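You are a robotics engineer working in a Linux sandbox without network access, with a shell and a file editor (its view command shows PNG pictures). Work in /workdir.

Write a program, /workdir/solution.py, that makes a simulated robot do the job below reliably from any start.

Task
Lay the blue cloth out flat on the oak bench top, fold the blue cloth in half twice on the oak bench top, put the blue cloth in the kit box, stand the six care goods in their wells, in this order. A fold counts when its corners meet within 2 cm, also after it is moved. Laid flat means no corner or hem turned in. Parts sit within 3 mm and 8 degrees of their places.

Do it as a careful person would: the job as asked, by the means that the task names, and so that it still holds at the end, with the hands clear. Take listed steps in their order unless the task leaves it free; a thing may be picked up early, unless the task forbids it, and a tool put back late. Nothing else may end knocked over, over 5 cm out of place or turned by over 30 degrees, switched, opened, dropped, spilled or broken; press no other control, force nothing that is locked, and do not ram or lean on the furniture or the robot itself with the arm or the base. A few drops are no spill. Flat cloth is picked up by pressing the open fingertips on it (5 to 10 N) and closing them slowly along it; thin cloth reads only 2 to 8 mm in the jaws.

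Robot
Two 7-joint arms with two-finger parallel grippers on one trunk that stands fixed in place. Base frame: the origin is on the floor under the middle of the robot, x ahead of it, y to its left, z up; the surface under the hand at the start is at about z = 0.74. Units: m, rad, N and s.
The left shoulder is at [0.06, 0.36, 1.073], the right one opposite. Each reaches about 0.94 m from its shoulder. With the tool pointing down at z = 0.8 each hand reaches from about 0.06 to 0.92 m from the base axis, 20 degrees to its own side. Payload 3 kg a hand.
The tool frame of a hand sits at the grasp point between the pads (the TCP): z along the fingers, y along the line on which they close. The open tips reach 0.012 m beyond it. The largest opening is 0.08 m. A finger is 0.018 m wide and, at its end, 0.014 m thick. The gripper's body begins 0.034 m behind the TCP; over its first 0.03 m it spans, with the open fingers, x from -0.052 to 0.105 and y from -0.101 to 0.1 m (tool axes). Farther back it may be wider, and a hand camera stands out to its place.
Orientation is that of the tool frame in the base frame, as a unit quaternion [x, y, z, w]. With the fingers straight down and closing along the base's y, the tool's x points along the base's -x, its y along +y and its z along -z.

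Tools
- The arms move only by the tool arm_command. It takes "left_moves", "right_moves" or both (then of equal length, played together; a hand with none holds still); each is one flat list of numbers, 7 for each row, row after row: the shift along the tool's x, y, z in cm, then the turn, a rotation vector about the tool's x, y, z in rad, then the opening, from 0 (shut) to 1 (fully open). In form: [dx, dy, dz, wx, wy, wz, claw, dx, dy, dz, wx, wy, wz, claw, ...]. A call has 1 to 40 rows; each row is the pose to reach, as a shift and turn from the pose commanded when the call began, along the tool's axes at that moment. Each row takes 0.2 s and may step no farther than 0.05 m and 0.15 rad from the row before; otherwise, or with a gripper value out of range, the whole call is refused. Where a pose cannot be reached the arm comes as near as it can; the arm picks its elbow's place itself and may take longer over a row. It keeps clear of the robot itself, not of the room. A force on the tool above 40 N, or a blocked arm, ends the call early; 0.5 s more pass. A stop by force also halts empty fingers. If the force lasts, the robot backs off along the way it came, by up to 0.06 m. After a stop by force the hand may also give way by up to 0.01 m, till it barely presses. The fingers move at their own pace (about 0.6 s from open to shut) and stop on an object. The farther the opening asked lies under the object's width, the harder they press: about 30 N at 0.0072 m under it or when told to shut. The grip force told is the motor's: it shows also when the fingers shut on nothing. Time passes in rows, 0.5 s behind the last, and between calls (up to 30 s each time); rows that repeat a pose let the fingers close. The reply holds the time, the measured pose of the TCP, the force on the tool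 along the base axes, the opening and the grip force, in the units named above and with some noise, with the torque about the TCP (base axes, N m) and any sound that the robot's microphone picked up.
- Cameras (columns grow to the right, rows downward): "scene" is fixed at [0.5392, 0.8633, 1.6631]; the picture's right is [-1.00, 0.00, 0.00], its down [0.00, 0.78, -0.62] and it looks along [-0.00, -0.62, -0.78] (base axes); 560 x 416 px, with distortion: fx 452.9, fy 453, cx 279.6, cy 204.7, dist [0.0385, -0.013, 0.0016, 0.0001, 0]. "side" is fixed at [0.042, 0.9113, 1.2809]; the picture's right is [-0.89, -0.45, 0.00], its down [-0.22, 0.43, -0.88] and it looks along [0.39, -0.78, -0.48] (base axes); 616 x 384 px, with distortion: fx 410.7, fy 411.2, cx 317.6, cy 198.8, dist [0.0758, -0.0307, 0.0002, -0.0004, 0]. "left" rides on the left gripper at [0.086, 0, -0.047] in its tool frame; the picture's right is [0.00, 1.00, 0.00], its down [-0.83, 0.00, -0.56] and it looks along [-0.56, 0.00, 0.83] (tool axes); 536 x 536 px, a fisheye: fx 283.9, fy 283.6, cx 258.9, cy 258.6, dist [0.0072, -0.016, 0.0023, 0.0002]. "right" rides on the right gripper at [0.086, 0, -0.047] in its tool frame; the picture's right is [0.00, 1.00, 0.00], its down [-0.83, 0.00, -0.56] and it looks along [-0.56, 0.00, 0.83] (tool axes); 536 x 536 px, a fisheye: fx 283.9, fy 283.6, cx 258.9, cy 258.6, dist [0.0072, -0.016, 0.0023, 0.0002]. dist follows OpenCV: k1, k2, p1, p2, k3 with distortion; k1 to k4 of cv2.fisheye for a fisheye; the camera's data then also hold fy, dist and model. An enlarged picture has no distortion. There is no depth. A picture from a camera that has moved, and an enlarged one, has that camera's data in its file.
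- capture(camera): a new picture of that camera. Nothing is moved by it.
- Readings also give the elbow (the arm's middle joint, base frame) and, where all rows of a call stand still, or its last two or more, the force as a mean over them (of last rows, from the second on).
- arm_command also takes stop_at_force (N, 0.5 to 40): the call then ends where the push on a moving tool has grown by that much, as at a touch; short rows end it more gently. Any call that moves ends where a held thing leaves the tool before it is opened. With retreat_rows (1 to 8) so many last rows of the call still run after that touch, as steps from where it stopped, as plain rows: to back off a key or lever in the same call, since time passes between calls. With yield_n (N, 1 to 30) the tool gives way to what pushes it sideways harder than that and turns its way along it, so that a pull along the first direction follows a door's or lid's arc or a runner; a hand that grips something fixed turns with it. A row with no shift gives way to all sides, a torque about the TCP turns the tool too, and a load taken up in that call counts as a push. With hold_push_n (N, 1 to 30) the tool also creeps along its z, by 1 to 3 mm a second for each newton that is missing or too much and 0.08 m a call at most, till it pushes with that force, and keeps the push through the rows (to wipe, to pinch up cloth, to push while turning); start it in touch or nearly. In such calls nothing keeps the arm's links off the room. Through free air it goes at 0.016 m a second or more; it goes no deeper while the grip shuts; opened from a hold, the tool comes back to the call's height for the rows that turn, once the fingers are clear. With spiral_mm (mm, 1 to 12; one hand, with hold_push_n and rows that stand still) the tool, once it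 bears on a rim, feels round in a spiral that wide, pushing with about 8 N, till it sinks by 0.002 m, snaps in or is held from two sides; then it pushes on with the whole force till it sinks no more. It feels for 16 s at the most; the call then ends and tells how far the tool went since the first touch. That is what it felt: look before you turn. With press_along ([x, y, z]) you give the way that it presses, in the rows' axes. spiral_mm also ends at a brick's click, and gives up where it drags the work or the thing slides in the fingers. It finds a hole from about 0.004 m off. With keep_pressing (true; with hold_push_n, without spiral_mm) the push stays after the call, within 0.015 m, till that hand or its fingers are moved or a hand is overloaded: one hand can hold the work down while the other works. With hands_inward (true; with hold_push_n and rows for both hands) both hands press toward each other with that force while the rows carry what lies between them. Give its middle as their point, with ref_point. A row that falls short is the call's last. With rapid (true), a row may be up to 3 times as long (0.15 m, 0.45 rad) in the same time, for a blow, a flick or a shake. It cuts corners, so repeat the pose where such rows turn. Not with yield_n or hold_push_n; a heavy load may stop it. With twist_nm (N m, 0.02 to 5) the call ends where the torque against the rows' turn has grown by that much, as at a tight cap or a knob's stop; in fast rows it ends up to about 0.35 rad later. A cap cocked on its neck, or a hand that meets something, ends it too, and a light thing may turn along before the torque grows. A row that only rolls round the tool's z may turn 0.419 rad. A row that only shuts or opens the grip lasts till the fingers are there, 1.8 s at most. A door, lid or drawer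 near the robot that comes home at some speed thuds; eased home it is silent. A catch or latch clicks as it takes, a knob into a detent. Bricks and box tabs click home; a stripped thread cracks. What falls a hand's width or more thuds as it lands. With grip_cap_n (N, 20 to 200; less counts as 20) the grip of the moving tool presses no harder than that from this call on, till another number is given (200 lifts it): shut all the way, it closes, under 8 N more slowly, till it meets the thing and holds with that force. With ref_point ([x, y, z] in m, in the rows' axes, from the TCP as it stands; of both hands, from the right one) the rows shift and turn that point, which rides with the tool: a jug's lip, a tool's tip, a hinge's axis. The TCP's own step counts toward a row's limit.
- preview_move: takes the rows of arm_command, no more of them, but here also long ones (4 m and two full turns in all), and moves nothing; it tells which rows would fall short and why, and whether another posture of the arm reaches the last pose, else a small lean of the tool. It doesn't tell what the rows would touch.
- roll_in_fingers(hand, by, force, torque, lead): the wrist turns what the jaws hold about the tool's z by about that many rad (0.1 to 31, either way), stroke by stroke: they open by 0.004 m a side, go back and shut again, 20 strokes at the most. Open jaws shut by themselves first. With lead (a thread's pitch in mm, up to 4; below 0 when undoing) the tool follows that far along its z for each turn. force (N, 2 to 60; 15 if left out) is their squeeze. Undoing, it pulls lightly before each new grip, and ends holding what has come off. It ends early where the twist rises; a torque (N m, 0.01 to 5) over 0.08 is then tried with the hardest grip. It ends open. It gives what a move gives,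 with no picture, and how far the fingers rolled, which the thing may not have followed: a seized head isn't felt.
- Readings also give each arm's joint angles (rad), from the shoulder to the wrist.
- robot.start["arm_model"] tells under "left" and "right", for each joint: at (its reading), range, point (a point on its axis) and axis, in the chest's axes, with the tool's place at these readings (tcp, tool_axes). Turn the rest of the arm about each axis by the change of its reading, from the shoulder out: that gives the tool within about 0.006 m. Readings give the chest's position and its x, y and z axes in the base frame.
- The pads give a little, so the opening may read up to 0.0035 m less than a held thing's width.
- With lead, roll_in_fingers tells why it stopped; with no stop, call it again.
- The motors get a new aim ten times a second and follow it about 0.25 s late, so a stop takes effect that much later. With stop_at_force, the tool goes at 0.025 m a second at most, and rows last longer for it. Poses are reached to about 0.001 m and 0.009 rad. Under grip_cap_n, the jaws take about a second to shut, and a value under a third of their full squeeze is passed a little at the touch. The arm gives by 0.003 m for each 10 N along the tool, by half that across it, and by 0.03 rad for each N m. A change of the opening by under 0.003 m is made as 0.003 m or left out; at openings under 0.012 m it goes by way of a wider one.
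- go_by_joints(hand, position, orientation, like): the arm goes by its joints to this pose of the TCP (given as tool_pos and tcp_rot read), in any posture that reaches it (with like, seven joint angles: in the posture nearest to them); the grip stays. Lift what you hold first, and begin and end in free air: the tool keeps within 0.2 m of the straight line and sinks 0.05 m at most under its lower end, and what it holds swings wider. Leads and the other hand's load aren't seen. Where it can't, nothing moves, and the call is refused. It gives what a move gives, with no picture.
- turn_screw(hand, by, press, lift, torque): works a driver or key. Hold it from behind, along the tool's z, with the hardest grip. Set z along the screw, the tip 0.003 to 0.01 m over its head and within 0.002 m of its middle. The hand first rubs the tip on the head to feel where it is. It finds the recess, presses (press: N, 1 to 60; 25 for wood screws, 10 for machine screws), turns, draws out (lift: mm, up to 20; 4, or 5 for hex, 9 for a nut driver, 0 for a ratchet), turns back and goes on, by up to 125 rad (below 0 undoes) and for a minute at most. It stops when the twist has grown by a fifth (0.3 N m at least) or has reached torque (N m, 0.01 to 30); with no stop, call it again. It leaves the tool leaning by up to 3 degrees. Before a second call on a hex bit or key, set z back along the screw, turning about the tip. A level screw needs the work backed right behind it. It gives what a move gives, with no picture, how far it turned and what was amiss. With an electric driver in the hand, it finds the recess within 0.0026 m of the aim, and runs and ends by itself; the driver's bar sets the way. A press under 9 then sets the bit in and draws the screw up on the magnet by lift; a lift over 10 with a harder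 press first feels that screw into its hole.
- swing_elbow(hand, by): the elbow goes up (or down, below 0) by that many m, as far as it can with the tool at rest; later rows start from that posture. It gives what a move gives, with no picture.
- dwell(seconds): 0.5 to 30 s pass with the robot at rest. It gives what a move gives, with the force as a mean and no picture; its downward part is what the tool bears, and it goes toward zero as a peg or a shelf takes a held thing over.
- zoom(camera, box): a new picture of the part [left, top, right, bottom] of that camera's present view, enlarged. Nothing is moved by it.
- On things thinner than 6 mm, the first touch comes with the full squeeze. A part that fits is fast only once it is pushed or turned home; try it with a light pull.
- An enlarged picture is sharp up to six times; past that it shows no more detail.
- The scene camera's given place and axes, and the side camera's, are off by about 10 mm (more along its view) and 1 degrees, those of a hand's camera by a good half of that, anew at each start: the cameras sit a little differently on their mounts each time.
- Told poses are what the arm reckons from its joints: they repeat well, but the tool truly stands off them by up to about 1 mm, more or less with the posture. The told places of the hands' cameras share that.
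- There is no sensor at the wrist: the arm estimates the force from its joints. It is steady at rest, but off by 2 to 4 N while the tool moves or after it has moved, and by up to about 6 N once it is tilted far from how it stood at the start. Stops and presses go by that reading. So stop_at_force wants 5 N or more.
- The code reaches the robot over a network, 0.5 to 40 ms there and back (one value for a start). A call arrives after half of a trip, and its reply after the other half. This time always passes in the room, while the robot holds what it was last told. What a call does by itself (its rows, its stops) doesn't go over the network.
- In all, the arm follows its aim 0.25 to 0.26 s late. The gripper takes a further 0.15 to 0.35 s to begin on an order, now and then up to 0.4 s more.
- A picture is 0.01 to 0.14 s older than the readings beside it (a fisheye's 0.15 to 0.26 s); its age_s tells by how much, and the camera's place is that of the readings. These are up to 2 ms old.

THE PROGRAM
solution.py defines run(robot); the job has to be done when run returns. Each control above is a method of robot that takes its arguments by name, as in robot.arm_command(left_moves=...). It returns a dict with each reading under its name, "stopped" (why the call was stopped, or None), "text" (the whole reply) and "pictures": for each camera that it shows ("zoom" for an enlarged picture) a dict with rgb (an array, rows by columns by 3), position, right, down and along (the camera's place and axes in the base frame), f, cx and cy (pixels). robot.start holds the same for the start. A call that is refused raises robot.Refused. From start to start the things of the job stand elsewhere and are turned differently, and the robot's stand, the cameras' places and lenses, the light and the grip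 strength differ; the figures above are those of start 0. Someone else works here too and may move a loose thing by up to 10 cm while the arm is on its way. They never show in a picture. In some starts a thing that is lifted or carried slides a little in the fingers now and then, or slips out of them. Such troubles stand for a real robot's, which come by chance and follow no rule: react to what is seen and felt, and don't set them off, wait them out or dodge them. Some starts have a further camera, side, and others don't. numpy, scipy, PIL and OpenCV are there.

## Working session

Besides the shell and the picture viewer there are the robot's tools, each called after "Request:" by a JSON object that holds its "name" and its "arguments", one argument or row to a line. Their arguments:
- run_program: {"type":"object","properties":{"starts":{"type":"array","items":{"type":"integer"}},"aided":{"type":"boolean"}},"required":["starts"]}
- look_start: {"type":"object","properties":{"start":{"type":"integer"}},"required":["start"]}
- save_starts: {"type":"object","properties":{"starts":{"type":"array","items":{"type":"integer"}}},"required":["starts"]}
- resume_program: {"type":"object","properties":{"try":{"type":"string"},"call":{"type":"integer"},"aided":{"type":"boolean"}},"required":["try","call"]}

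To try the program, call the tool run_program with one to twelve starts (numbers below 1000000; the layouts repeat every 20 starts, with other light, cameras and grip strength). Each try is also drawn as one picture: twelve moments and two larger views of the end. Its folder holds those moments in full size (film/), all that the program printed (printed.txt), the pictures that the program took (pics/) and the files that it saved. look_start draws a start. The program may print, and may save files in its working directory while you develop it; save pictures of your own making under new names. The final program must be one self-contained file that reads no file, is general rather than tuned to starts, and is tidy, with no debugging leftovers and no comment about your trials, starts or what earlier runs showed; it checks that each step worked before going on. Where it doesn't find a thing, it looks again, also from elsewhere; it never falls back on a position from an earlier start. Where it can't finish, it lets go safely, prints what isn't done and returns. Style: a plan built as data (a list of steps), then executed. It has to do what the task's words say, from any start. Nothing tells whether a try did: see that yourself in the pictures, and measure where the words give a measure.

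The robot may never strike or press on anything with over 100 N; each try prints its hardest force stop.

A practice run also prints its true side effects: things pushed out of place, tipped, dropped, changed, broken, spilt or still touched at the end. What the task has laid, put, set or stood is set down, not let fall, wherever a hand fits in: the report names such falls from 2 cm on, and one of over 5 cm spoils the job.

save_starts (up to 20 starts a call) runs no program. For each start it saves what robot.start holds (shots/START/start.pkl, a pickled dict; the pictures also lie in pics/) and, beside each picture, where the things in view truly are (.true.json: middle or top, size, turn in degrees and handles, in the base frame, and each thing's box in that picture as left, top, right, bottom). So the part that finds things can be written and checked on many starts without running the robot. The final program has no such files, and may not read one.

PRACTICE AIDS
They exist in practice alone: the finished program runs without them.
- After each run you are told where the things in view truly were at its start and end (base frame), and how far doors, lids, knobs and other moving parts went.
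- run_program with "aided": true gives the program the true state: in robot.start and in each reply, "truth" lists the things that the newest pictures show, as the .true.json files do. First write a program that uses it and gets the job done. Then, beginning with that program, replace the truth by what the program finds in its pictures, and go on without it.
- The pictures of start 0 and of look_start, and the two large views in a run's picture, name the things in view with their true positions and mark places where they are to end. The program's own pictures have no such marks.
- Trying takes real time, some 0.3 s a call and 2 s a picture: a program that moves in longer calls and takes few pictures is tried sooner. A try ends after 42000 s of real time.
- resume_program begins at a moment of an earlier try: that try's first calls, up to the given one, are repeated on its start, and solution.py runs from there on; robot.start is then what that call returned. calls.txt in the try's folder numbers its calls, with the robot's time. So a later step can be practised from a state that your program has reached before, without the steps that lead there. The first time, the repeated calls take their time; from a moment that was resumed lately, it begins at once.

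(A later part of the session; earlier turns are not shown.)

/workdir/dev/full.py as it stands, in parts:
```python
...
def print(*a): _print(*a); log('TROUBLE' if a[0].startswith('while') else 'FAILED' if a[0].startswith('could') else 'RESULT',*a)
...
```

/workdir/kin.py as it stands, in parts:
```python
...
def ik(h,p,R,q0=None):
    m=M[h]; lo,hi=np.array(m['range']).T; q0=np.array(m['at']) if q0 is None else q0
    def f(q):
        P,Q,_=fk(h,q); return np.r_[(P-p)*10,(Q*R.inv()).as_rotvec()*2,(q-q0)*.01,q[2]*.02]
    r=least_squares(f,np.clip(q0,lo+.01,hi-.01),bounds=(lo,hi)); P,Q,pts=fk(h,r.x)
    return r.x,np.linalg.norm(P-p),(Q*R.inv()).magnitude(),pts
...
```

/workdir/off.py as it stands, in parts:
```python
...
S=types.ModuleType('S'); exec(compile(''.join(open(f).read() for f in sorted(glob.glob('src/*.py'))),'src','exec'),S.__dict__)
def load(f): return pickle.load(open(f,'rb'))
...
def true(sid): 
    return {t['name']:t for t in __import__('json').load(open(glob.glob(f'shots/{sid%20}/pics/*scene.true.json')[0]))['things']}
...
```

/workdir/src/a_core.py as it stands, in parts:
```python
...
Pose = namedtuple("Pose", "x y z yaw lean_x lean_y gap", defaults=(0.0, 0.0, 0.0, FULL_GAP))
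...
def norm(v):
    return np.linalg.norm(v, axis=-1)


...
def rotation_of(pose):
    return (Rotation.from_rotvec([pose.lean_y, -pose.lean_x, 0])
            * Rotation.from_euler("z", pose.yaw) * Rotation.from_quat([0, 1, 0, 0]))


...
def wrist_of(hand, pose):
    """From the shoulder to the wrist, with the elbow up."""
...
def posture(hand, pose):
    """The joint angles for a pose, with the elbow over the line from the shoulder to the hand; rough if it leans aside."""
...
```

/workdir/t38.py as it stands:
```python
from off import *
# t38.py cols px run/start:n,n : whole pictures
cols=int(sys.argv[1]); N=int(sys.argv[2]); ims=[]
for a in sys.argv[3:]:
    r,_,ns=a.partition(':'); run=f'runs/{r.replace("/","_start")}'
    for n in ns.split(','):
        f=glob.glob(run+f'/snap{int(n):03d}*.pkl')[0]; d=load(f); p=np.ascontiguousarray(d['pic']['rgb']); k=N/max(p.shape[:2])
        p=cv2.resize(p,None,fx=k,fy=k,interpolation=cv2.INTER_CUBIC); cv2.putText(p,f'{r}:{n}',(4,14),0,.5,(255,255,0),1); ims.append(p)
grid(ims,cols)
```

View /workdir/v/s.png

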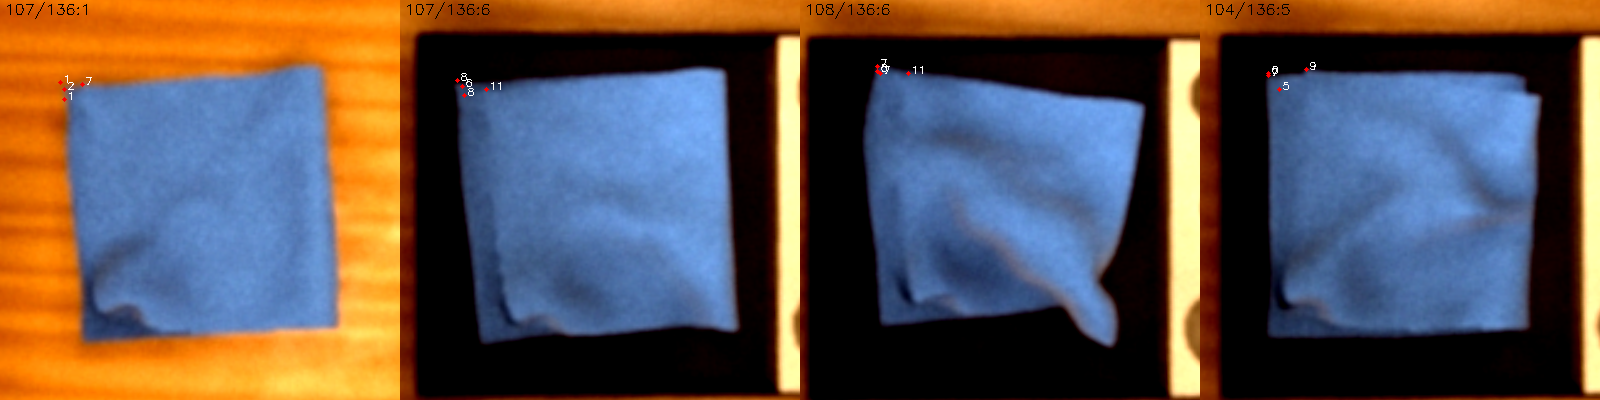

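```bash
cd /workdir; cat off.py | head -30; cat kin.py | head -60; ls shots | head -30 | tr '\n' ' '; sed -n 1,30p src/c_find.py; grep -n "def clear_away" -A28 src/f_goods.py
```

```text
import pickle,glob,sys,numpy as np,cv2,types
from PIL import Image
np.set_printoptions(precision=2,suppress=True,linewidth=200)
S=types.ModuleType('S'); exec(compile(''.join(open(f).read() for f in sorted(glob.glob('src/*.py'))),'src','exec'),S.__dict__)
def load(f): return pickle.load(open(f,'rb'))
def snaps(run,pat): return [load(f) for f in sorted(glob.glob(f'{run}/snap*{pat}*.pkl'))]
def runs(n): return sorted(glob.glob(f'runs/{n:03d}_start*'),key=lambda r:int(r.split('start')[1]))
def true(sid): 
    return {t['name']:t for t in __import__('json').load(open(glob.glob(f'shots/{sid%20}/pics/*scene.true.json')[0]))['things']}
def grid(ims,cols,out='v/s.png'):
    h=max(i.shape[0] for i in ims);w=max(i.shape[1] for i in ims); W=np.zeros((-(-len(ims)//cols)*h,cols*w,3),np.uint8)
    for k,i in enumerate(ims):
        i=np.clip(i,0,255).astype(np.uint8)
        if i.ndim==2: i=np.dstack([i]*3)
        W[k//cols*h:k//cols*h+i.shape[0],k%cols*w:k%cols*w+i.shape[1]]=i
    Image.fromarray(W).save(out)
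import numpy as np,pickle
from scipy.spatial.transform import Rotation as Rot
from scipy.optimize import least_squares
st=pickle.load(open('shots/0/start.pkl','rb')); M=st['arm_model']; CH=np.array([0,0,1.073])
def fk(h,q):
    m=M[h]; R=np.eye(3); t=np.zeros(3); pts=[]
    for a,p,q0,qi in zip(m['axis'],m['point'],m['at'],q):
        pts.append(R@np.array(p)+t+CH)
        r=Rot.from_rotvec(np.array(a)/np.linalg.norm(a)*(qi-q0)).as_matrix()
        t=t+R@(np.array(p)-r@np.array(p)); R=R@r
    return R@np.array(m['tcp'])+t+CH, Rot.from_matrix(R@np.array(m['tool_axes']).T), pts
def down(yaw=0., pitch=0., roll=0.):
    return Rot.from_euler('z',yaw)*Rot.from_euler('y',-pitch)*Rot.from_euler('x',roll)*Rot.from_quat([0,1,0,0])
def ik(h,p,R,q0=None):
    m=M[h]; lo,hi=np.array(m['range']).T; q0=np.array(m['at']) if q0 is None else q0
    def f(q):
        P,Q,_=fk(h,q); return np.r_[(P-p)*10,(Q*R.inv()).as_rotvec()*2,(q-q0)*.01,q[2]*.02]
    r=least_squares(f,np.clip(q0,lo+.01,hi-.01),bounds=(lo,hi)); P,Q,pts=fk(h,r.x)
    return r.x,np.linalg.norm(P-p),(Q*R.inv()).magnitude(),pts
if __name__=='__main__':
    np.set_printoptions(precision=2,suppress=True)
    for pitch in(0,.3,.5,.7,.9):
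        for r in np.arange(.74,1.,.01):
            q,e,a,_=ik('right',np.array([.06+r,-.36,.755]),down(0,pitch))
            if e>.001 or q[3]<.55: print('pitch',pitch,'reach',round(r-.01,2),q);break
    for z in(.98,1.1,1.25,1.4):
      for r in(.65,.72,.8):
        for pitch in(1.2,1.57):
            q,e,a,pts=ik('right',np.array([.06+r,-.36,z]),down(0,pitch)); print(z,r,pitch,q,round(e,3),round(a,2),pts[3])
0 1 10 11 12 13 14 15 16 17 18 19 2 3 4 5 6 7 8 9 
# ---------------------------------------------------------------- finding the wells and the goods

INSERT_Z = 0.7635
WELL_FLOOR_Z = 0.744
WELL_PLAY = 0.0015              # a well is this much wider than its good

# colours: ranges of hue (degrees) and saturation; band and cap: profiles (height, radius) of the part that has
# those colours and of what is above it; mark: a height near the top, and how hue, saturation and value count
# towards telling that end from the other
Good = namedtuple("Good", "name width height colours band cap mark")
PALE, DEEP, DARK = (0, -1, 0), (0, 1, 0), (0, 0, -1)
GOODS = [
    Good("pink polish jar", 0.038, 0.042, ((325, 370, 0.22, 0.62),),
         ((0.002, 0.019), (0.0425, 0.019)), (), (0.036, DEEP)),
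    Good("green silk reel", 0.025, 0.046, ((95, 147, 0.28, 1),),
         ((0.004, 0.0116), (0.045, 0.0116)), ((0.045, 0.013), (0.046, 0.013)), (0.046, PALE)),
    Good("purple pearl vial", 0.016, 0.050, ((262, 325, 0.25, 1), (245, 262, 0.33, 1)),
         ((0.001, 0.0072), (0.044, 0.0072)), ((0.044, 0.0083), (0.050, 0.0083)), (0.047, PALE)),
    Good("yellow wax stick", 0.020, 0.056, ((38, 58, 0.64, 1), (47, 66, 0.5, 1)),
         ((0.002, 0.0093), (0.048, 0.0093)), ((0.048, 0.0105), (0.056, 0.0105)), (0.053, PALE)),
    Good("red dusting brush", 0.014, 0.057, ((-6, 20, 0.58, 1), (-20, -6, 0.64, 1)),
         ((0.002, 0.0057), (0.038, 0.0057)), ((0.038, 0.007), (0.057, 0.007)), (0.051, DARK)),
    Good("teal wash bottle", 0.031, 0.070, ((149, 200, 0.28, 1),),
         ((0.003, 0.0147), (0.049, 0.0147), (0.058, 0.0095)), ((0.058, 0.0095), (0.070, 0.0095)), (0.065, PALE)),
]
UP = np.array([0.0, 0.0, 1.0])
# foot: middle of a good's foot; axis: from there towards its top; fit: how well that agrees with the pictures
Placement = namedtuple("Placement", "foot axis fit", defaults=(UP, 0.0))

281:    def clear_away(self, good):
282-        """Sets the good aside if it is in the cloth's way."""
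283-        room = self.room
284-        if good not in room.goods or self.hold and self.hold.good == good:
285-            room.overview(good)
286-        if room.in_cloths_way(room.goods[good]):
287-            self.pick(good, self.find(good))
288-            self.set_aside()
289-
290-    def stand_in_well(self, good):
291-        room = self.room
292-        for _ in range(5):
293-            if good in room.seated:
294-                return
295-            placement = self.find(good)
296-            if not stands(placement):
297-                self.raise_up(good, placement)
298-            elif norm(room.goods[good] - room.wells[good]) < 0.007 and placement.foot[2] < INSERT_Z - 0.008:
299-                room.seated.add(good)
300-            else:
301-                self.pick(good, placement)
302-                return self.seat(good)
303-        raise Trouble(f"the {good.name} does not stay upright")
304-
305-    def check_all(self):
306-        """Looks into the box once more, from two sides: no well may be empty and no good elsewhere."""
307-        room = self.room
308-        middle = room.wells_middle()
309-        views = [room.look_down(middle + [shift, 0], 0.0, 0.28) for shift in (0.03, -0.11)]
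```

```bash
cd /workdir; cat > t65.py <<'E'
from off import *
import json
for k in range(20):
    T={}
    for f in glob.glob(f'shots/{k}/**/*.true.json',recursive=True):
        j=json.load(open(f)); j=j['things'] if isinstance(j,dict) and 'things' in j else j
        for t in j: T[t['name']]=t
    b=T['oak bench top']; c=np.array(b.get('top',b.get('centre')))[:2]; kb=T['kit box']; bay=np.array(kb.get('top',kb.get('centre')))[:2]
    print(k,'bench',c,'left',round(c[1]+.6,3),'bay',bay,kb.get('yaw'),[(n.split()[-1][:3],*np.int32((np.array(t['centre'][:2])-bay)*100).tolist()) for n,t in T.items() if 'centre' in t and n not in('blue cloth','navy kit box','kit box','oak bench top')])
E
python3 t65.py
```

```text
0 bench [ 0.69 -0.04] left 0.56 bay [ 0.6  -0.22] -90.0 [('bot', -13, 8), ('sti', -7, 20), ('jar', -19, -3), ('bru', -22, -20), ('ree', -11, -28), ('via', -22, 2), ('jar', 37, 49)]
1 bench [ 0.74 -0.14] left 0.46 bay [ 0.65 -0.32] -90.0 [('bot', -15, 5), ('sti', -20, -4), ('jar', -5, 20), ('bru', -13, -12), ('ree', -23, 3), ('via', -8, 13)]
2 bench [ 0.59 -0.09] left 0.51 bay [ 0.5  -0.27] -90.0 [('bot', -21, -5), ('sti', -12, 21), ('jar', -20, 6), ('bru', -14, -13), ('ree', -14, -30), ('via', -17, -24)]
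3 bench [0.69 0.01] left 0.61 bay [ 0.6  -0.17] -90.0 [('bot', -21, -18), ('sti', -6, -27), ('jar', -8, 22), ('bru', -22, -6), ('ree', -14, -9), ('via', -19, -13)]
4 bench [ 0.74 -0.09] left 0.51 bay [ 0.65 -0.27] -90.0 [('bot', -17, 7), ('sti', -17, -4), ('jar', -20, 15), ('bru', -19, -21), ('ree', -18, -11), ('via', -12, 22), ('jar', 37, 49), ('jar', 38, 58)]
5 bench [0.64 0.06] left 0.66 bay [ 0.55 -0.12] -90.0 [('bot', -22, -21), ('sti', -13, -24), ('jar', -16, -4), ('bru', -6, -31), ('ree', -22, -11), ('via', -13, 15)]
6 bench [ 0.59 -0.09] left 0.51 bay [ 0.5  -0.27] -90.0 [('bot', -9, -23), ('sti', -13, 3), ('jar', -12, 14), ('bru', -19, -14), ('ree', -14, -1), ('via', -21, -22)]
7 bench [ 0.59 -0.09] left 0.51 bay [ 0.5  -0.27] -90.0 [('bot', -20, 16), ('sti', -21, -13), ('jar', -18, -5), ('bru', -9, -22), ('ree', -19, 1), ('via', -13, 19), ('jar', 37, 49), ('jar', 38, 58), ('jar', 37, 67)]
8 bench [0.54 0.06] left 0.66 bay [ 0.45 -0.12] -90.0 [('bot', -18, 18), ('sti', -14, 11), ('jar', -16, -7), ('bru', -5, -25), ('ree', -13, -19), ('via', -19, -15)]
9 bench [ 0.64 -0.09] left 0.51 bay [ 0.55 -0.27] -90.0 [('bot', -19, 4), ('sti', -13, 4), ('jar', -11, 14), ('bru', -16, -21), ('ree', -23, -2), ('via', -16, -7)]
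10 bench [ 0.74 -0.14] left 0.46 bay [ 0.65 -0.32] -90.0 [('bot', -21, -3), ('sti', -9, -30), ('jar', -19, 4), ('bru', -4, -22), ('ree', -15, 19), ('via', -13, -19)]
11 bench [ 0.64 -0.14] left 0.46 bay [ 0.55 -0.32] -90.0 [('bot', -21, 5), ('sti', -22, -23), ('jar', -14, -13), ('bru', -17, -6), ('ree', -17, -33), ('via', -9, 24), ('jar', 37, 49), ('jar', 38, 58)]
12 bench [0.79 0.01] left 0.61 bay [ 0.7  -0.17] -90.0 [('bot', -5, 25), ('sti', -18, -5), ('jar', -13, -26), ('bru', -18, -21), ('ree', -14, 7), ('via', -21, -13)]
13 bench [ 0.79 -0.04] left 0.56 bay [ 0.7  -0.22] -90.0 [('bot', -16, -24), ('sti', -23, -13), ('jar', -16, 0), ('bru', -20, -18), ('ree', -15, -16), ('via', -14, 10)]
14 bench [ 0.69 -0.09] left 0.51 bay [ 0.6  -0.27] -90.0 [('bot', -17, -10), ('sti', -15, -3), ('jar', -15, 8), ('bru', -15, -24), ('ree', -22, -14), ('via', -9, 22)]
15 bench [ 0.79 -0.04] left 0.56 bay [ 0.7  -0.22] -90.0 [('bot', -7, -32), ('sti', -13, -5), ('jar', -19, 2), ('bru', -22, -14), ('ree', -8, 13), ('via', -13, -23)]
16 bench [ 0.64 -0.19] left 0.41 bay [ 0.55 -0.37] -90.0 [('bot', -15, 9), ('sti', -22, 0), ('jar', -16, -12), ('bru', -6, -23), ('ree', -16, -26), ('via', -12, -39)]
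17 bench [0.64 0.06] left 0.66 bay [ 0.55 -0.12] -90.0 [('bot', -16, -6), ('sti', -3, -26), ('jar', -12, 21), ('bru', -7, -26), ('ree', -16, -32), ('via', -11, -25)]
18 bench [0.69 0.01] left 0.61 bay [ 0.6  -0.17] -90.0 [('bot', -6, -32), ('sti', -20, -9), ('jar', -3, 15), ('bru', -19, -23), ('ree', -15, -24), ('via', -12, -4), ('jar', 37, 49)]
19 bench [ 0.64 -0.09] left 0.51 bay [ 0.55 -0.27] -90.0 [('bot', -20, -6), ('sti', -13, -12), ('jar', -19, 1), ('bru', -15, -20), ('ree', -21, -28), ('via', -11, -24)]
```

```bash
cd /workdir; cat > t66.py <<'E'
from off import *
import kin
print(np.array(kin.M['left']['range']))
for edge in(.41,.56,.66,.70):
  for x in(.36,.42,.48,.54,.6,.66):
    out=[]
    for yaw,dy in((0,.016),(0,.066)):
        q=None
        for th in(0.3,.7,1.15):
            p=S.Pose(x,edge+dy,.742,yaw,0,-th); q,e,a,pts=kin.ik('left',np.array(p[:3]),S.rotation_of(p),q if q is not None else np.array(S.posture('left',p)))
        out.append(f'w={S.norm(S.wrist_of("left",p)):.3f} e={e*1000:.0f} q={q}')
    print(edge,x,*out)
E
python3 t66.py; grep -n "n=" runs/099_start136/log.txt | cut -c1-210 | head -20
```

```text
[[-2.86  2.86]
 [-1.73  1.73]
 [-2.86  2.86]
 [ 0.1   3.04]
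 [-2.86  2.86]
 [-0.58  3.12]
 [-3.65  2.08]]
0.41 0.36 w=0.394 e=0 q=[-0.84  0.63  0.17  2.45  0.81  1.12 -1.44] w=0.424 e=0 q=[-0.77  0.65  0.02  2.34  0.77  1.24 -1.45]
0.41 0.42 w=0.432 e=0 q=[-0.61  0.67  0.04  2.3   0.93  1.23 -1.4 ] w=0.460 e=0 q=[-0.71  0.71  0.04  2.21  0.82  1.28 -1.37]
0.41 0.48 w=0.474 e=0 q=[-0.57  0.73  0.06  2.14  0.95  1.26 -1.31] w=0.500 e=0 q=[-0.66  0.77  0.06  2.05  0.85  1.32 -1.28]
0.41 0.54 w=0.519 e=0 q=[-0.53  0.81  0.08  1.96  0.96  1.29 -1.21] w=0.544 e=0 q=[-0.61  0.85  0.07  1.87  0.87  1.35 -1.18]
0.41 0.6 w=0.567 e=0 q=[-0.49  0.91  0.09  1.76  0.96  1.33 -1.1 ] w=0.590 e=0 q=[-0.57  0.95  0.08  1.67  0.88  1.4  -1.08]
0.41 0.66 w=0.617 e=0 q=[-0.46  1.03  0.09  1.52  0.95  1.38 -0.99] w=0.638 e=0 q=[-0.53  1.08  0.09  1.41  0.89  1.45 -0.97]
0.56 0.36 w=0.495 e=0 q=[-0.95  0.75  0.04  2.1   0.58  1.38 -1.37] w=0.533 e=0 q=[-1.02  0.81  0.04  1.95  0.51  1.46 -1.34]
0.56 0.42 w=0.527 e=0 q=[-0.88  0.81  0.05  1.97  0.64  1.42 -1.3 ] w=0.563 e=0 q=[-0.94  0.87  0.05  1.82  0.58  1.5  -1.27]
0.56 0.48 w=0.563 e=0 q=[-0.81  0.88  0.06  1.81  0.69  1.46 -1.22] w=0.597 e=0 q=[-0.88  0.95  0.06  1.65  0.63  1.54 -1.19]
0.56 0.54 w=0.602 e=0 q=[-0.76  0.97  0.07  1.62  0.73  1.5  -1.13] w=0.635 e=0 q=[-0.82  1.05  0.07  1.45  0.67  1.6  -1.1 ]
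0.56 0.6 w=0.644 e=0 q=[-0.7   1.09  0.08  1.39  0.76  1.56 -1.03] w=0.675 e=0 q=[-0.76  1.19  0.08  1.18  0.71  1.67 -0.99]
0.56 0.66 w=0.688 e=0 q=[-0.65  1.26  0.08  1.07  0.78  1.64 -0.9 ] w=0.718 e=0 q=[-0.71  1.45  0.09  0.71  0.75  1.8  -0.81]
0.66 0.36 w=0.574 e=0 q=[-1.07  0.89  0.04  1.78  0.46  1.56 -1.32] w=0.615 e=0 q=[-1.12  0.98  0.04  1.58  0.42  1.66 -1.29]
0.66 0.42 w=0.602 e=0 q=[-1.    0.96  0.05  1.64  0.52  1.6  -1.24] w=0.642 e=0 q=[-1.04  1.06  0.05  1.42  0.48  1.71 -1.21]
0.66 0.48 w=0.634 e=0 q=[-0.93  1.05  0.06  1.46  0.58  1.64 -1.16] w=0.673 e=0 q=[-0.98  1.17  0.06  1.22  0.54  1.77 -1.12]
0.66 0.54 w=0.670 e=0 q=[-0.87  1.17  0.07  1.23  0.63  1.71 -1.06] w=0.706 e=0 q=[-0.92  1.34  0.07  0.9   0.6   1.86 -0.99]
0.66 0.6 w=0.708 e=0 q=[-0.81  1.36  0.08  0.87  0.68  1.81 -0.92] w=0.743 e=8 q=[-1.    1.63  0.65  0.47  0.12  1.9  -0.72]
0.66 0.66 w=0.749 e=11 q=[-0.92  1.65  0.73  0.47  0.11  1.81 -0.64] w=0.782 e=26 q=[-0.97  1.64  0.77  0.47  0.05  1.77 -0.65]
0.7 0.36 w=0.607 e=0 q=[-1.11  0.96  0.04  1.62  0.43  1.64 -1.29] w=0.650 e=0 q=[-1.15  1.08  0.04  1.38  0.39  1.76 -1.26]
0.7 0.42 w=0.634 e=0 q=[-1.04  1.04  0.05  1.47  0.49  1.68 -1.22] w=0.675 e=0 q=[-1.08  1.17  0.05  1.2   0.46  1.82 -1.18]
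0.7 0.48 w=0.665 e=0 q=[-0.97  1.14  0.06  1.27  0.55  1.74 -1.13] w=0.704 e=0 q=[-1.01  1.32  0.06  0.93  0.52  1.9  -1.07]
0.7 0.54 w=0.699 e=0 q=[-0.91  1.29  0.07  0.98  0.6   1.82 -1.01] w=0.737 e=5 q=[-1.08  1.61  0.56  0.47  0.15  1.98 -0.81]
0.7 0.6 w=0.736 e=5 q=[-0.98  1.63  0.6   0.47  0.18  1.91 -0.73] w=0.772 e=21 q=[-1.05  1.63  0.71  0.47  0.05  1.86 -0.73]
0.7 0.66 w=0.775 e=23 q=[-0.96  1.65  0.77  0.47  0.05  1.78 -0.65] w=0.810 e=38 q=[-1.01  1.63  0.78  0.47  0.03  1.73 -0.67]
8:#3  n=11  real=5 clk=174.0 L=[0.6392, 0.1869, 0.7708, -1.5849, 0.0028, -0.0] F=[-0.9, -0.4, -0.7] o=0.0701 g=0.0 e=0.3571 q3=0.382 R=[0.5804, -0.3601, 0.9599, 1.5722, -0.0028, -0.0057] F=[-0.9, 0.5, 0.5] o=0.
9:#4  n=5  real=10 clk=175.5 L=[0.6371, 0.1867, 0.754, -1.5849, -0.0028, 0.0] F=[-0.3, -0.6, 2.2] o=0.0701 g=0.2 e=0.355 q3=0.365
10:#5  n=17 {'hold_push_n': 10} real=27 clk=179.5 L=[0.6385, 0.3908, 0.7539, -1.5722, -0.0042, -0.0014] F=[1.2, -2.9, 11.1] o=0.0701 g=0.0 e=0.444 q3=0.344
11:#6  n=7  real=34 clk=181.4 L=[0.6378, 0.3921, 0.7539, -1.5708, -0.0042, -0.0014] F=[1.2, -1.7, 3.2] o=0.0701 g=0.1 e=0.4441 q3=0.344
12:#7  n=5  real=39 clk=182.9 L=[0.637, 0.3923, 0.8529, -1.5708, -0.0042, -0.0014] F=[-0.3, 0.2, -1.1] o=0.0701 g=0.1 e=0.4319 q3=0.466
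13:#8  n=17  real=42 clk=186.9 L=[0.6934, 0.3101, 0.9599, -0.0021, -0.4458, -0.0036] F=[-0.9, -0.1, 0.1] o=0.0799 g=0.0 e=0.3701 q3=0.258
16:#10  n=15  real=46 clk=190.4 L=[0.6141, 0.4279, 0.7433, 0.0048, -0.0015, -1.146] F=[-2.6, 1.5, -1.6] o=0.0799 g=0.1 e=0.556 q3=0.447
19:#12  n=10  real=72 clk=198.3 L=[0.6149, 0.4259, 0.7437, -0.0, 0.0085, -1.1532] F=[-1.6, 1.8, 2.4] o=0.0058 g=4.2 e=0.5569 q3=0.452
22:#14  n=11  real=90 clk=201.2 L=[0.614, 0.2999, 0.8279, -0.006, 0.002, 0.004] F=[0.4, -0.4, -0.6] o=0.0022 g=25.7 e=0.3399 q3=0.014
25:#16  n=8  real=104 clk=203.3 L=[0.6145, 0.174, 0.7619, 0.002, -0.0024, 0.423] F=[-0.4, -0.7, 2.2] o=0.0024 g=26.5 e=0.2269 q3=-0.176
28:#18  n=3  real=110 clk=204.9 L=[0.6152, 0.1738, 0.7645, 0.002, -0.0024, 0.4148] F=[0.7, 1.4, 8.3] o=0.0295 g=0.0 e=0.229 q3=-0.173
29:#19  n=6  real=117 clk=206.6 L=[0.6146, 0.1239, 0.7908, 0.0, -0.0081, 0.4211] F=[-0.4, -1.8, 1.0] o=0.0305 g=0.0 e=0.217 q3=-0.143
30:#20  n=5  real=119 clk=208.2 L=[0.6142, 0.1238, 0.8912, 0.0, -0.0081, 0.4211] F=[0.9, 0.0, 1.3] o=0.0305 g=0.1 e=0.239 q3=-0.14
31:#21  n=16  real=122 clk=211.9 L=[0.6143, 0.1455, 1.0401, -1.5693, 0.0011, 0.4491] F=[1.2, -0.6, -0.2] o=0.0797 g=0.0 e=0.284 q3=0.049 R=[0.5797, -0.3601, 0.9602, 1.5651, -0.0014, 0.0042] F=[0.5, -3.1, 0.7] o
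```

```bash
cd /workdir; grep RES runs/099_start136/log.txt | cut -c1-200; python3 t38.py 4 400 099/136:3,4,5,6,7,8,9
```

```text
RES edge 0.41 [ 0.2895  0.9893 -0.7909  0.4096]
RES pre     x [-60, -72, -60, -63] y [-142, -139, 146, 141] z [4, 5, 5, 1] gap 288 o 0.0799 F [ 0.4 -1.3 -0.4] [ 0.62   0.002  1.039 -1.568 -0.001  0.454]
RES over    x [-56, -69, -61, -64] y [-260, -257, 28, 22] z [5, 4, -5, -9] gap 288 o 0.0799 F [-0.9 -0.1  0.1] [ 0.693  0.31   0.96  -0.002 -0.446 -0.004]
RES ready   x [-33, -46, -38, -41] y [-278, -275, 10, 4] z [5, 4, -5, -9] gap 288 o 0.0799 F [-2.6  1.5 -1.6] [ 0.614  0.428  0.743  0.005 -0.002 -1.146]
RES grip    x [-34, -47, -36, -39] y [-275, -272, 12, 8] z [4, 4, 11, -1] gap 287 o 0.0058 F [-1.6  1.8  2.4] [ 0.615  0.426  0.744 -0.     0.008 -1.153]
RES mid     x [-33, -46, -37, -39] y [-149, -147, -9, 4] z [4, 5, 100, 95] gap 178 o 0.0022 F [ 0.4 -0.4 -0.6] [ 0.614  0.3    0.828 -0.006  0.002  0.004]
RES down    x [-35, -43, -36, -40] y [-22, -25, -17, -9] z [4, 7, 27, 25] gap 25 o 0.0024 F [-0.4 -0.7  2.2] [ 0.614  0.174  0.762  0.002 -0.002  0.423]
RES pack    x [0, -9, -5, -8] y [0, -3, -2, 7] z [1, 1, 2, 7] gap 12 o 0.0797 F [ 1.2 -0.6 -0.2] [ 0.614  0.146  1.04  -1.569  0.001  0.449]
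```

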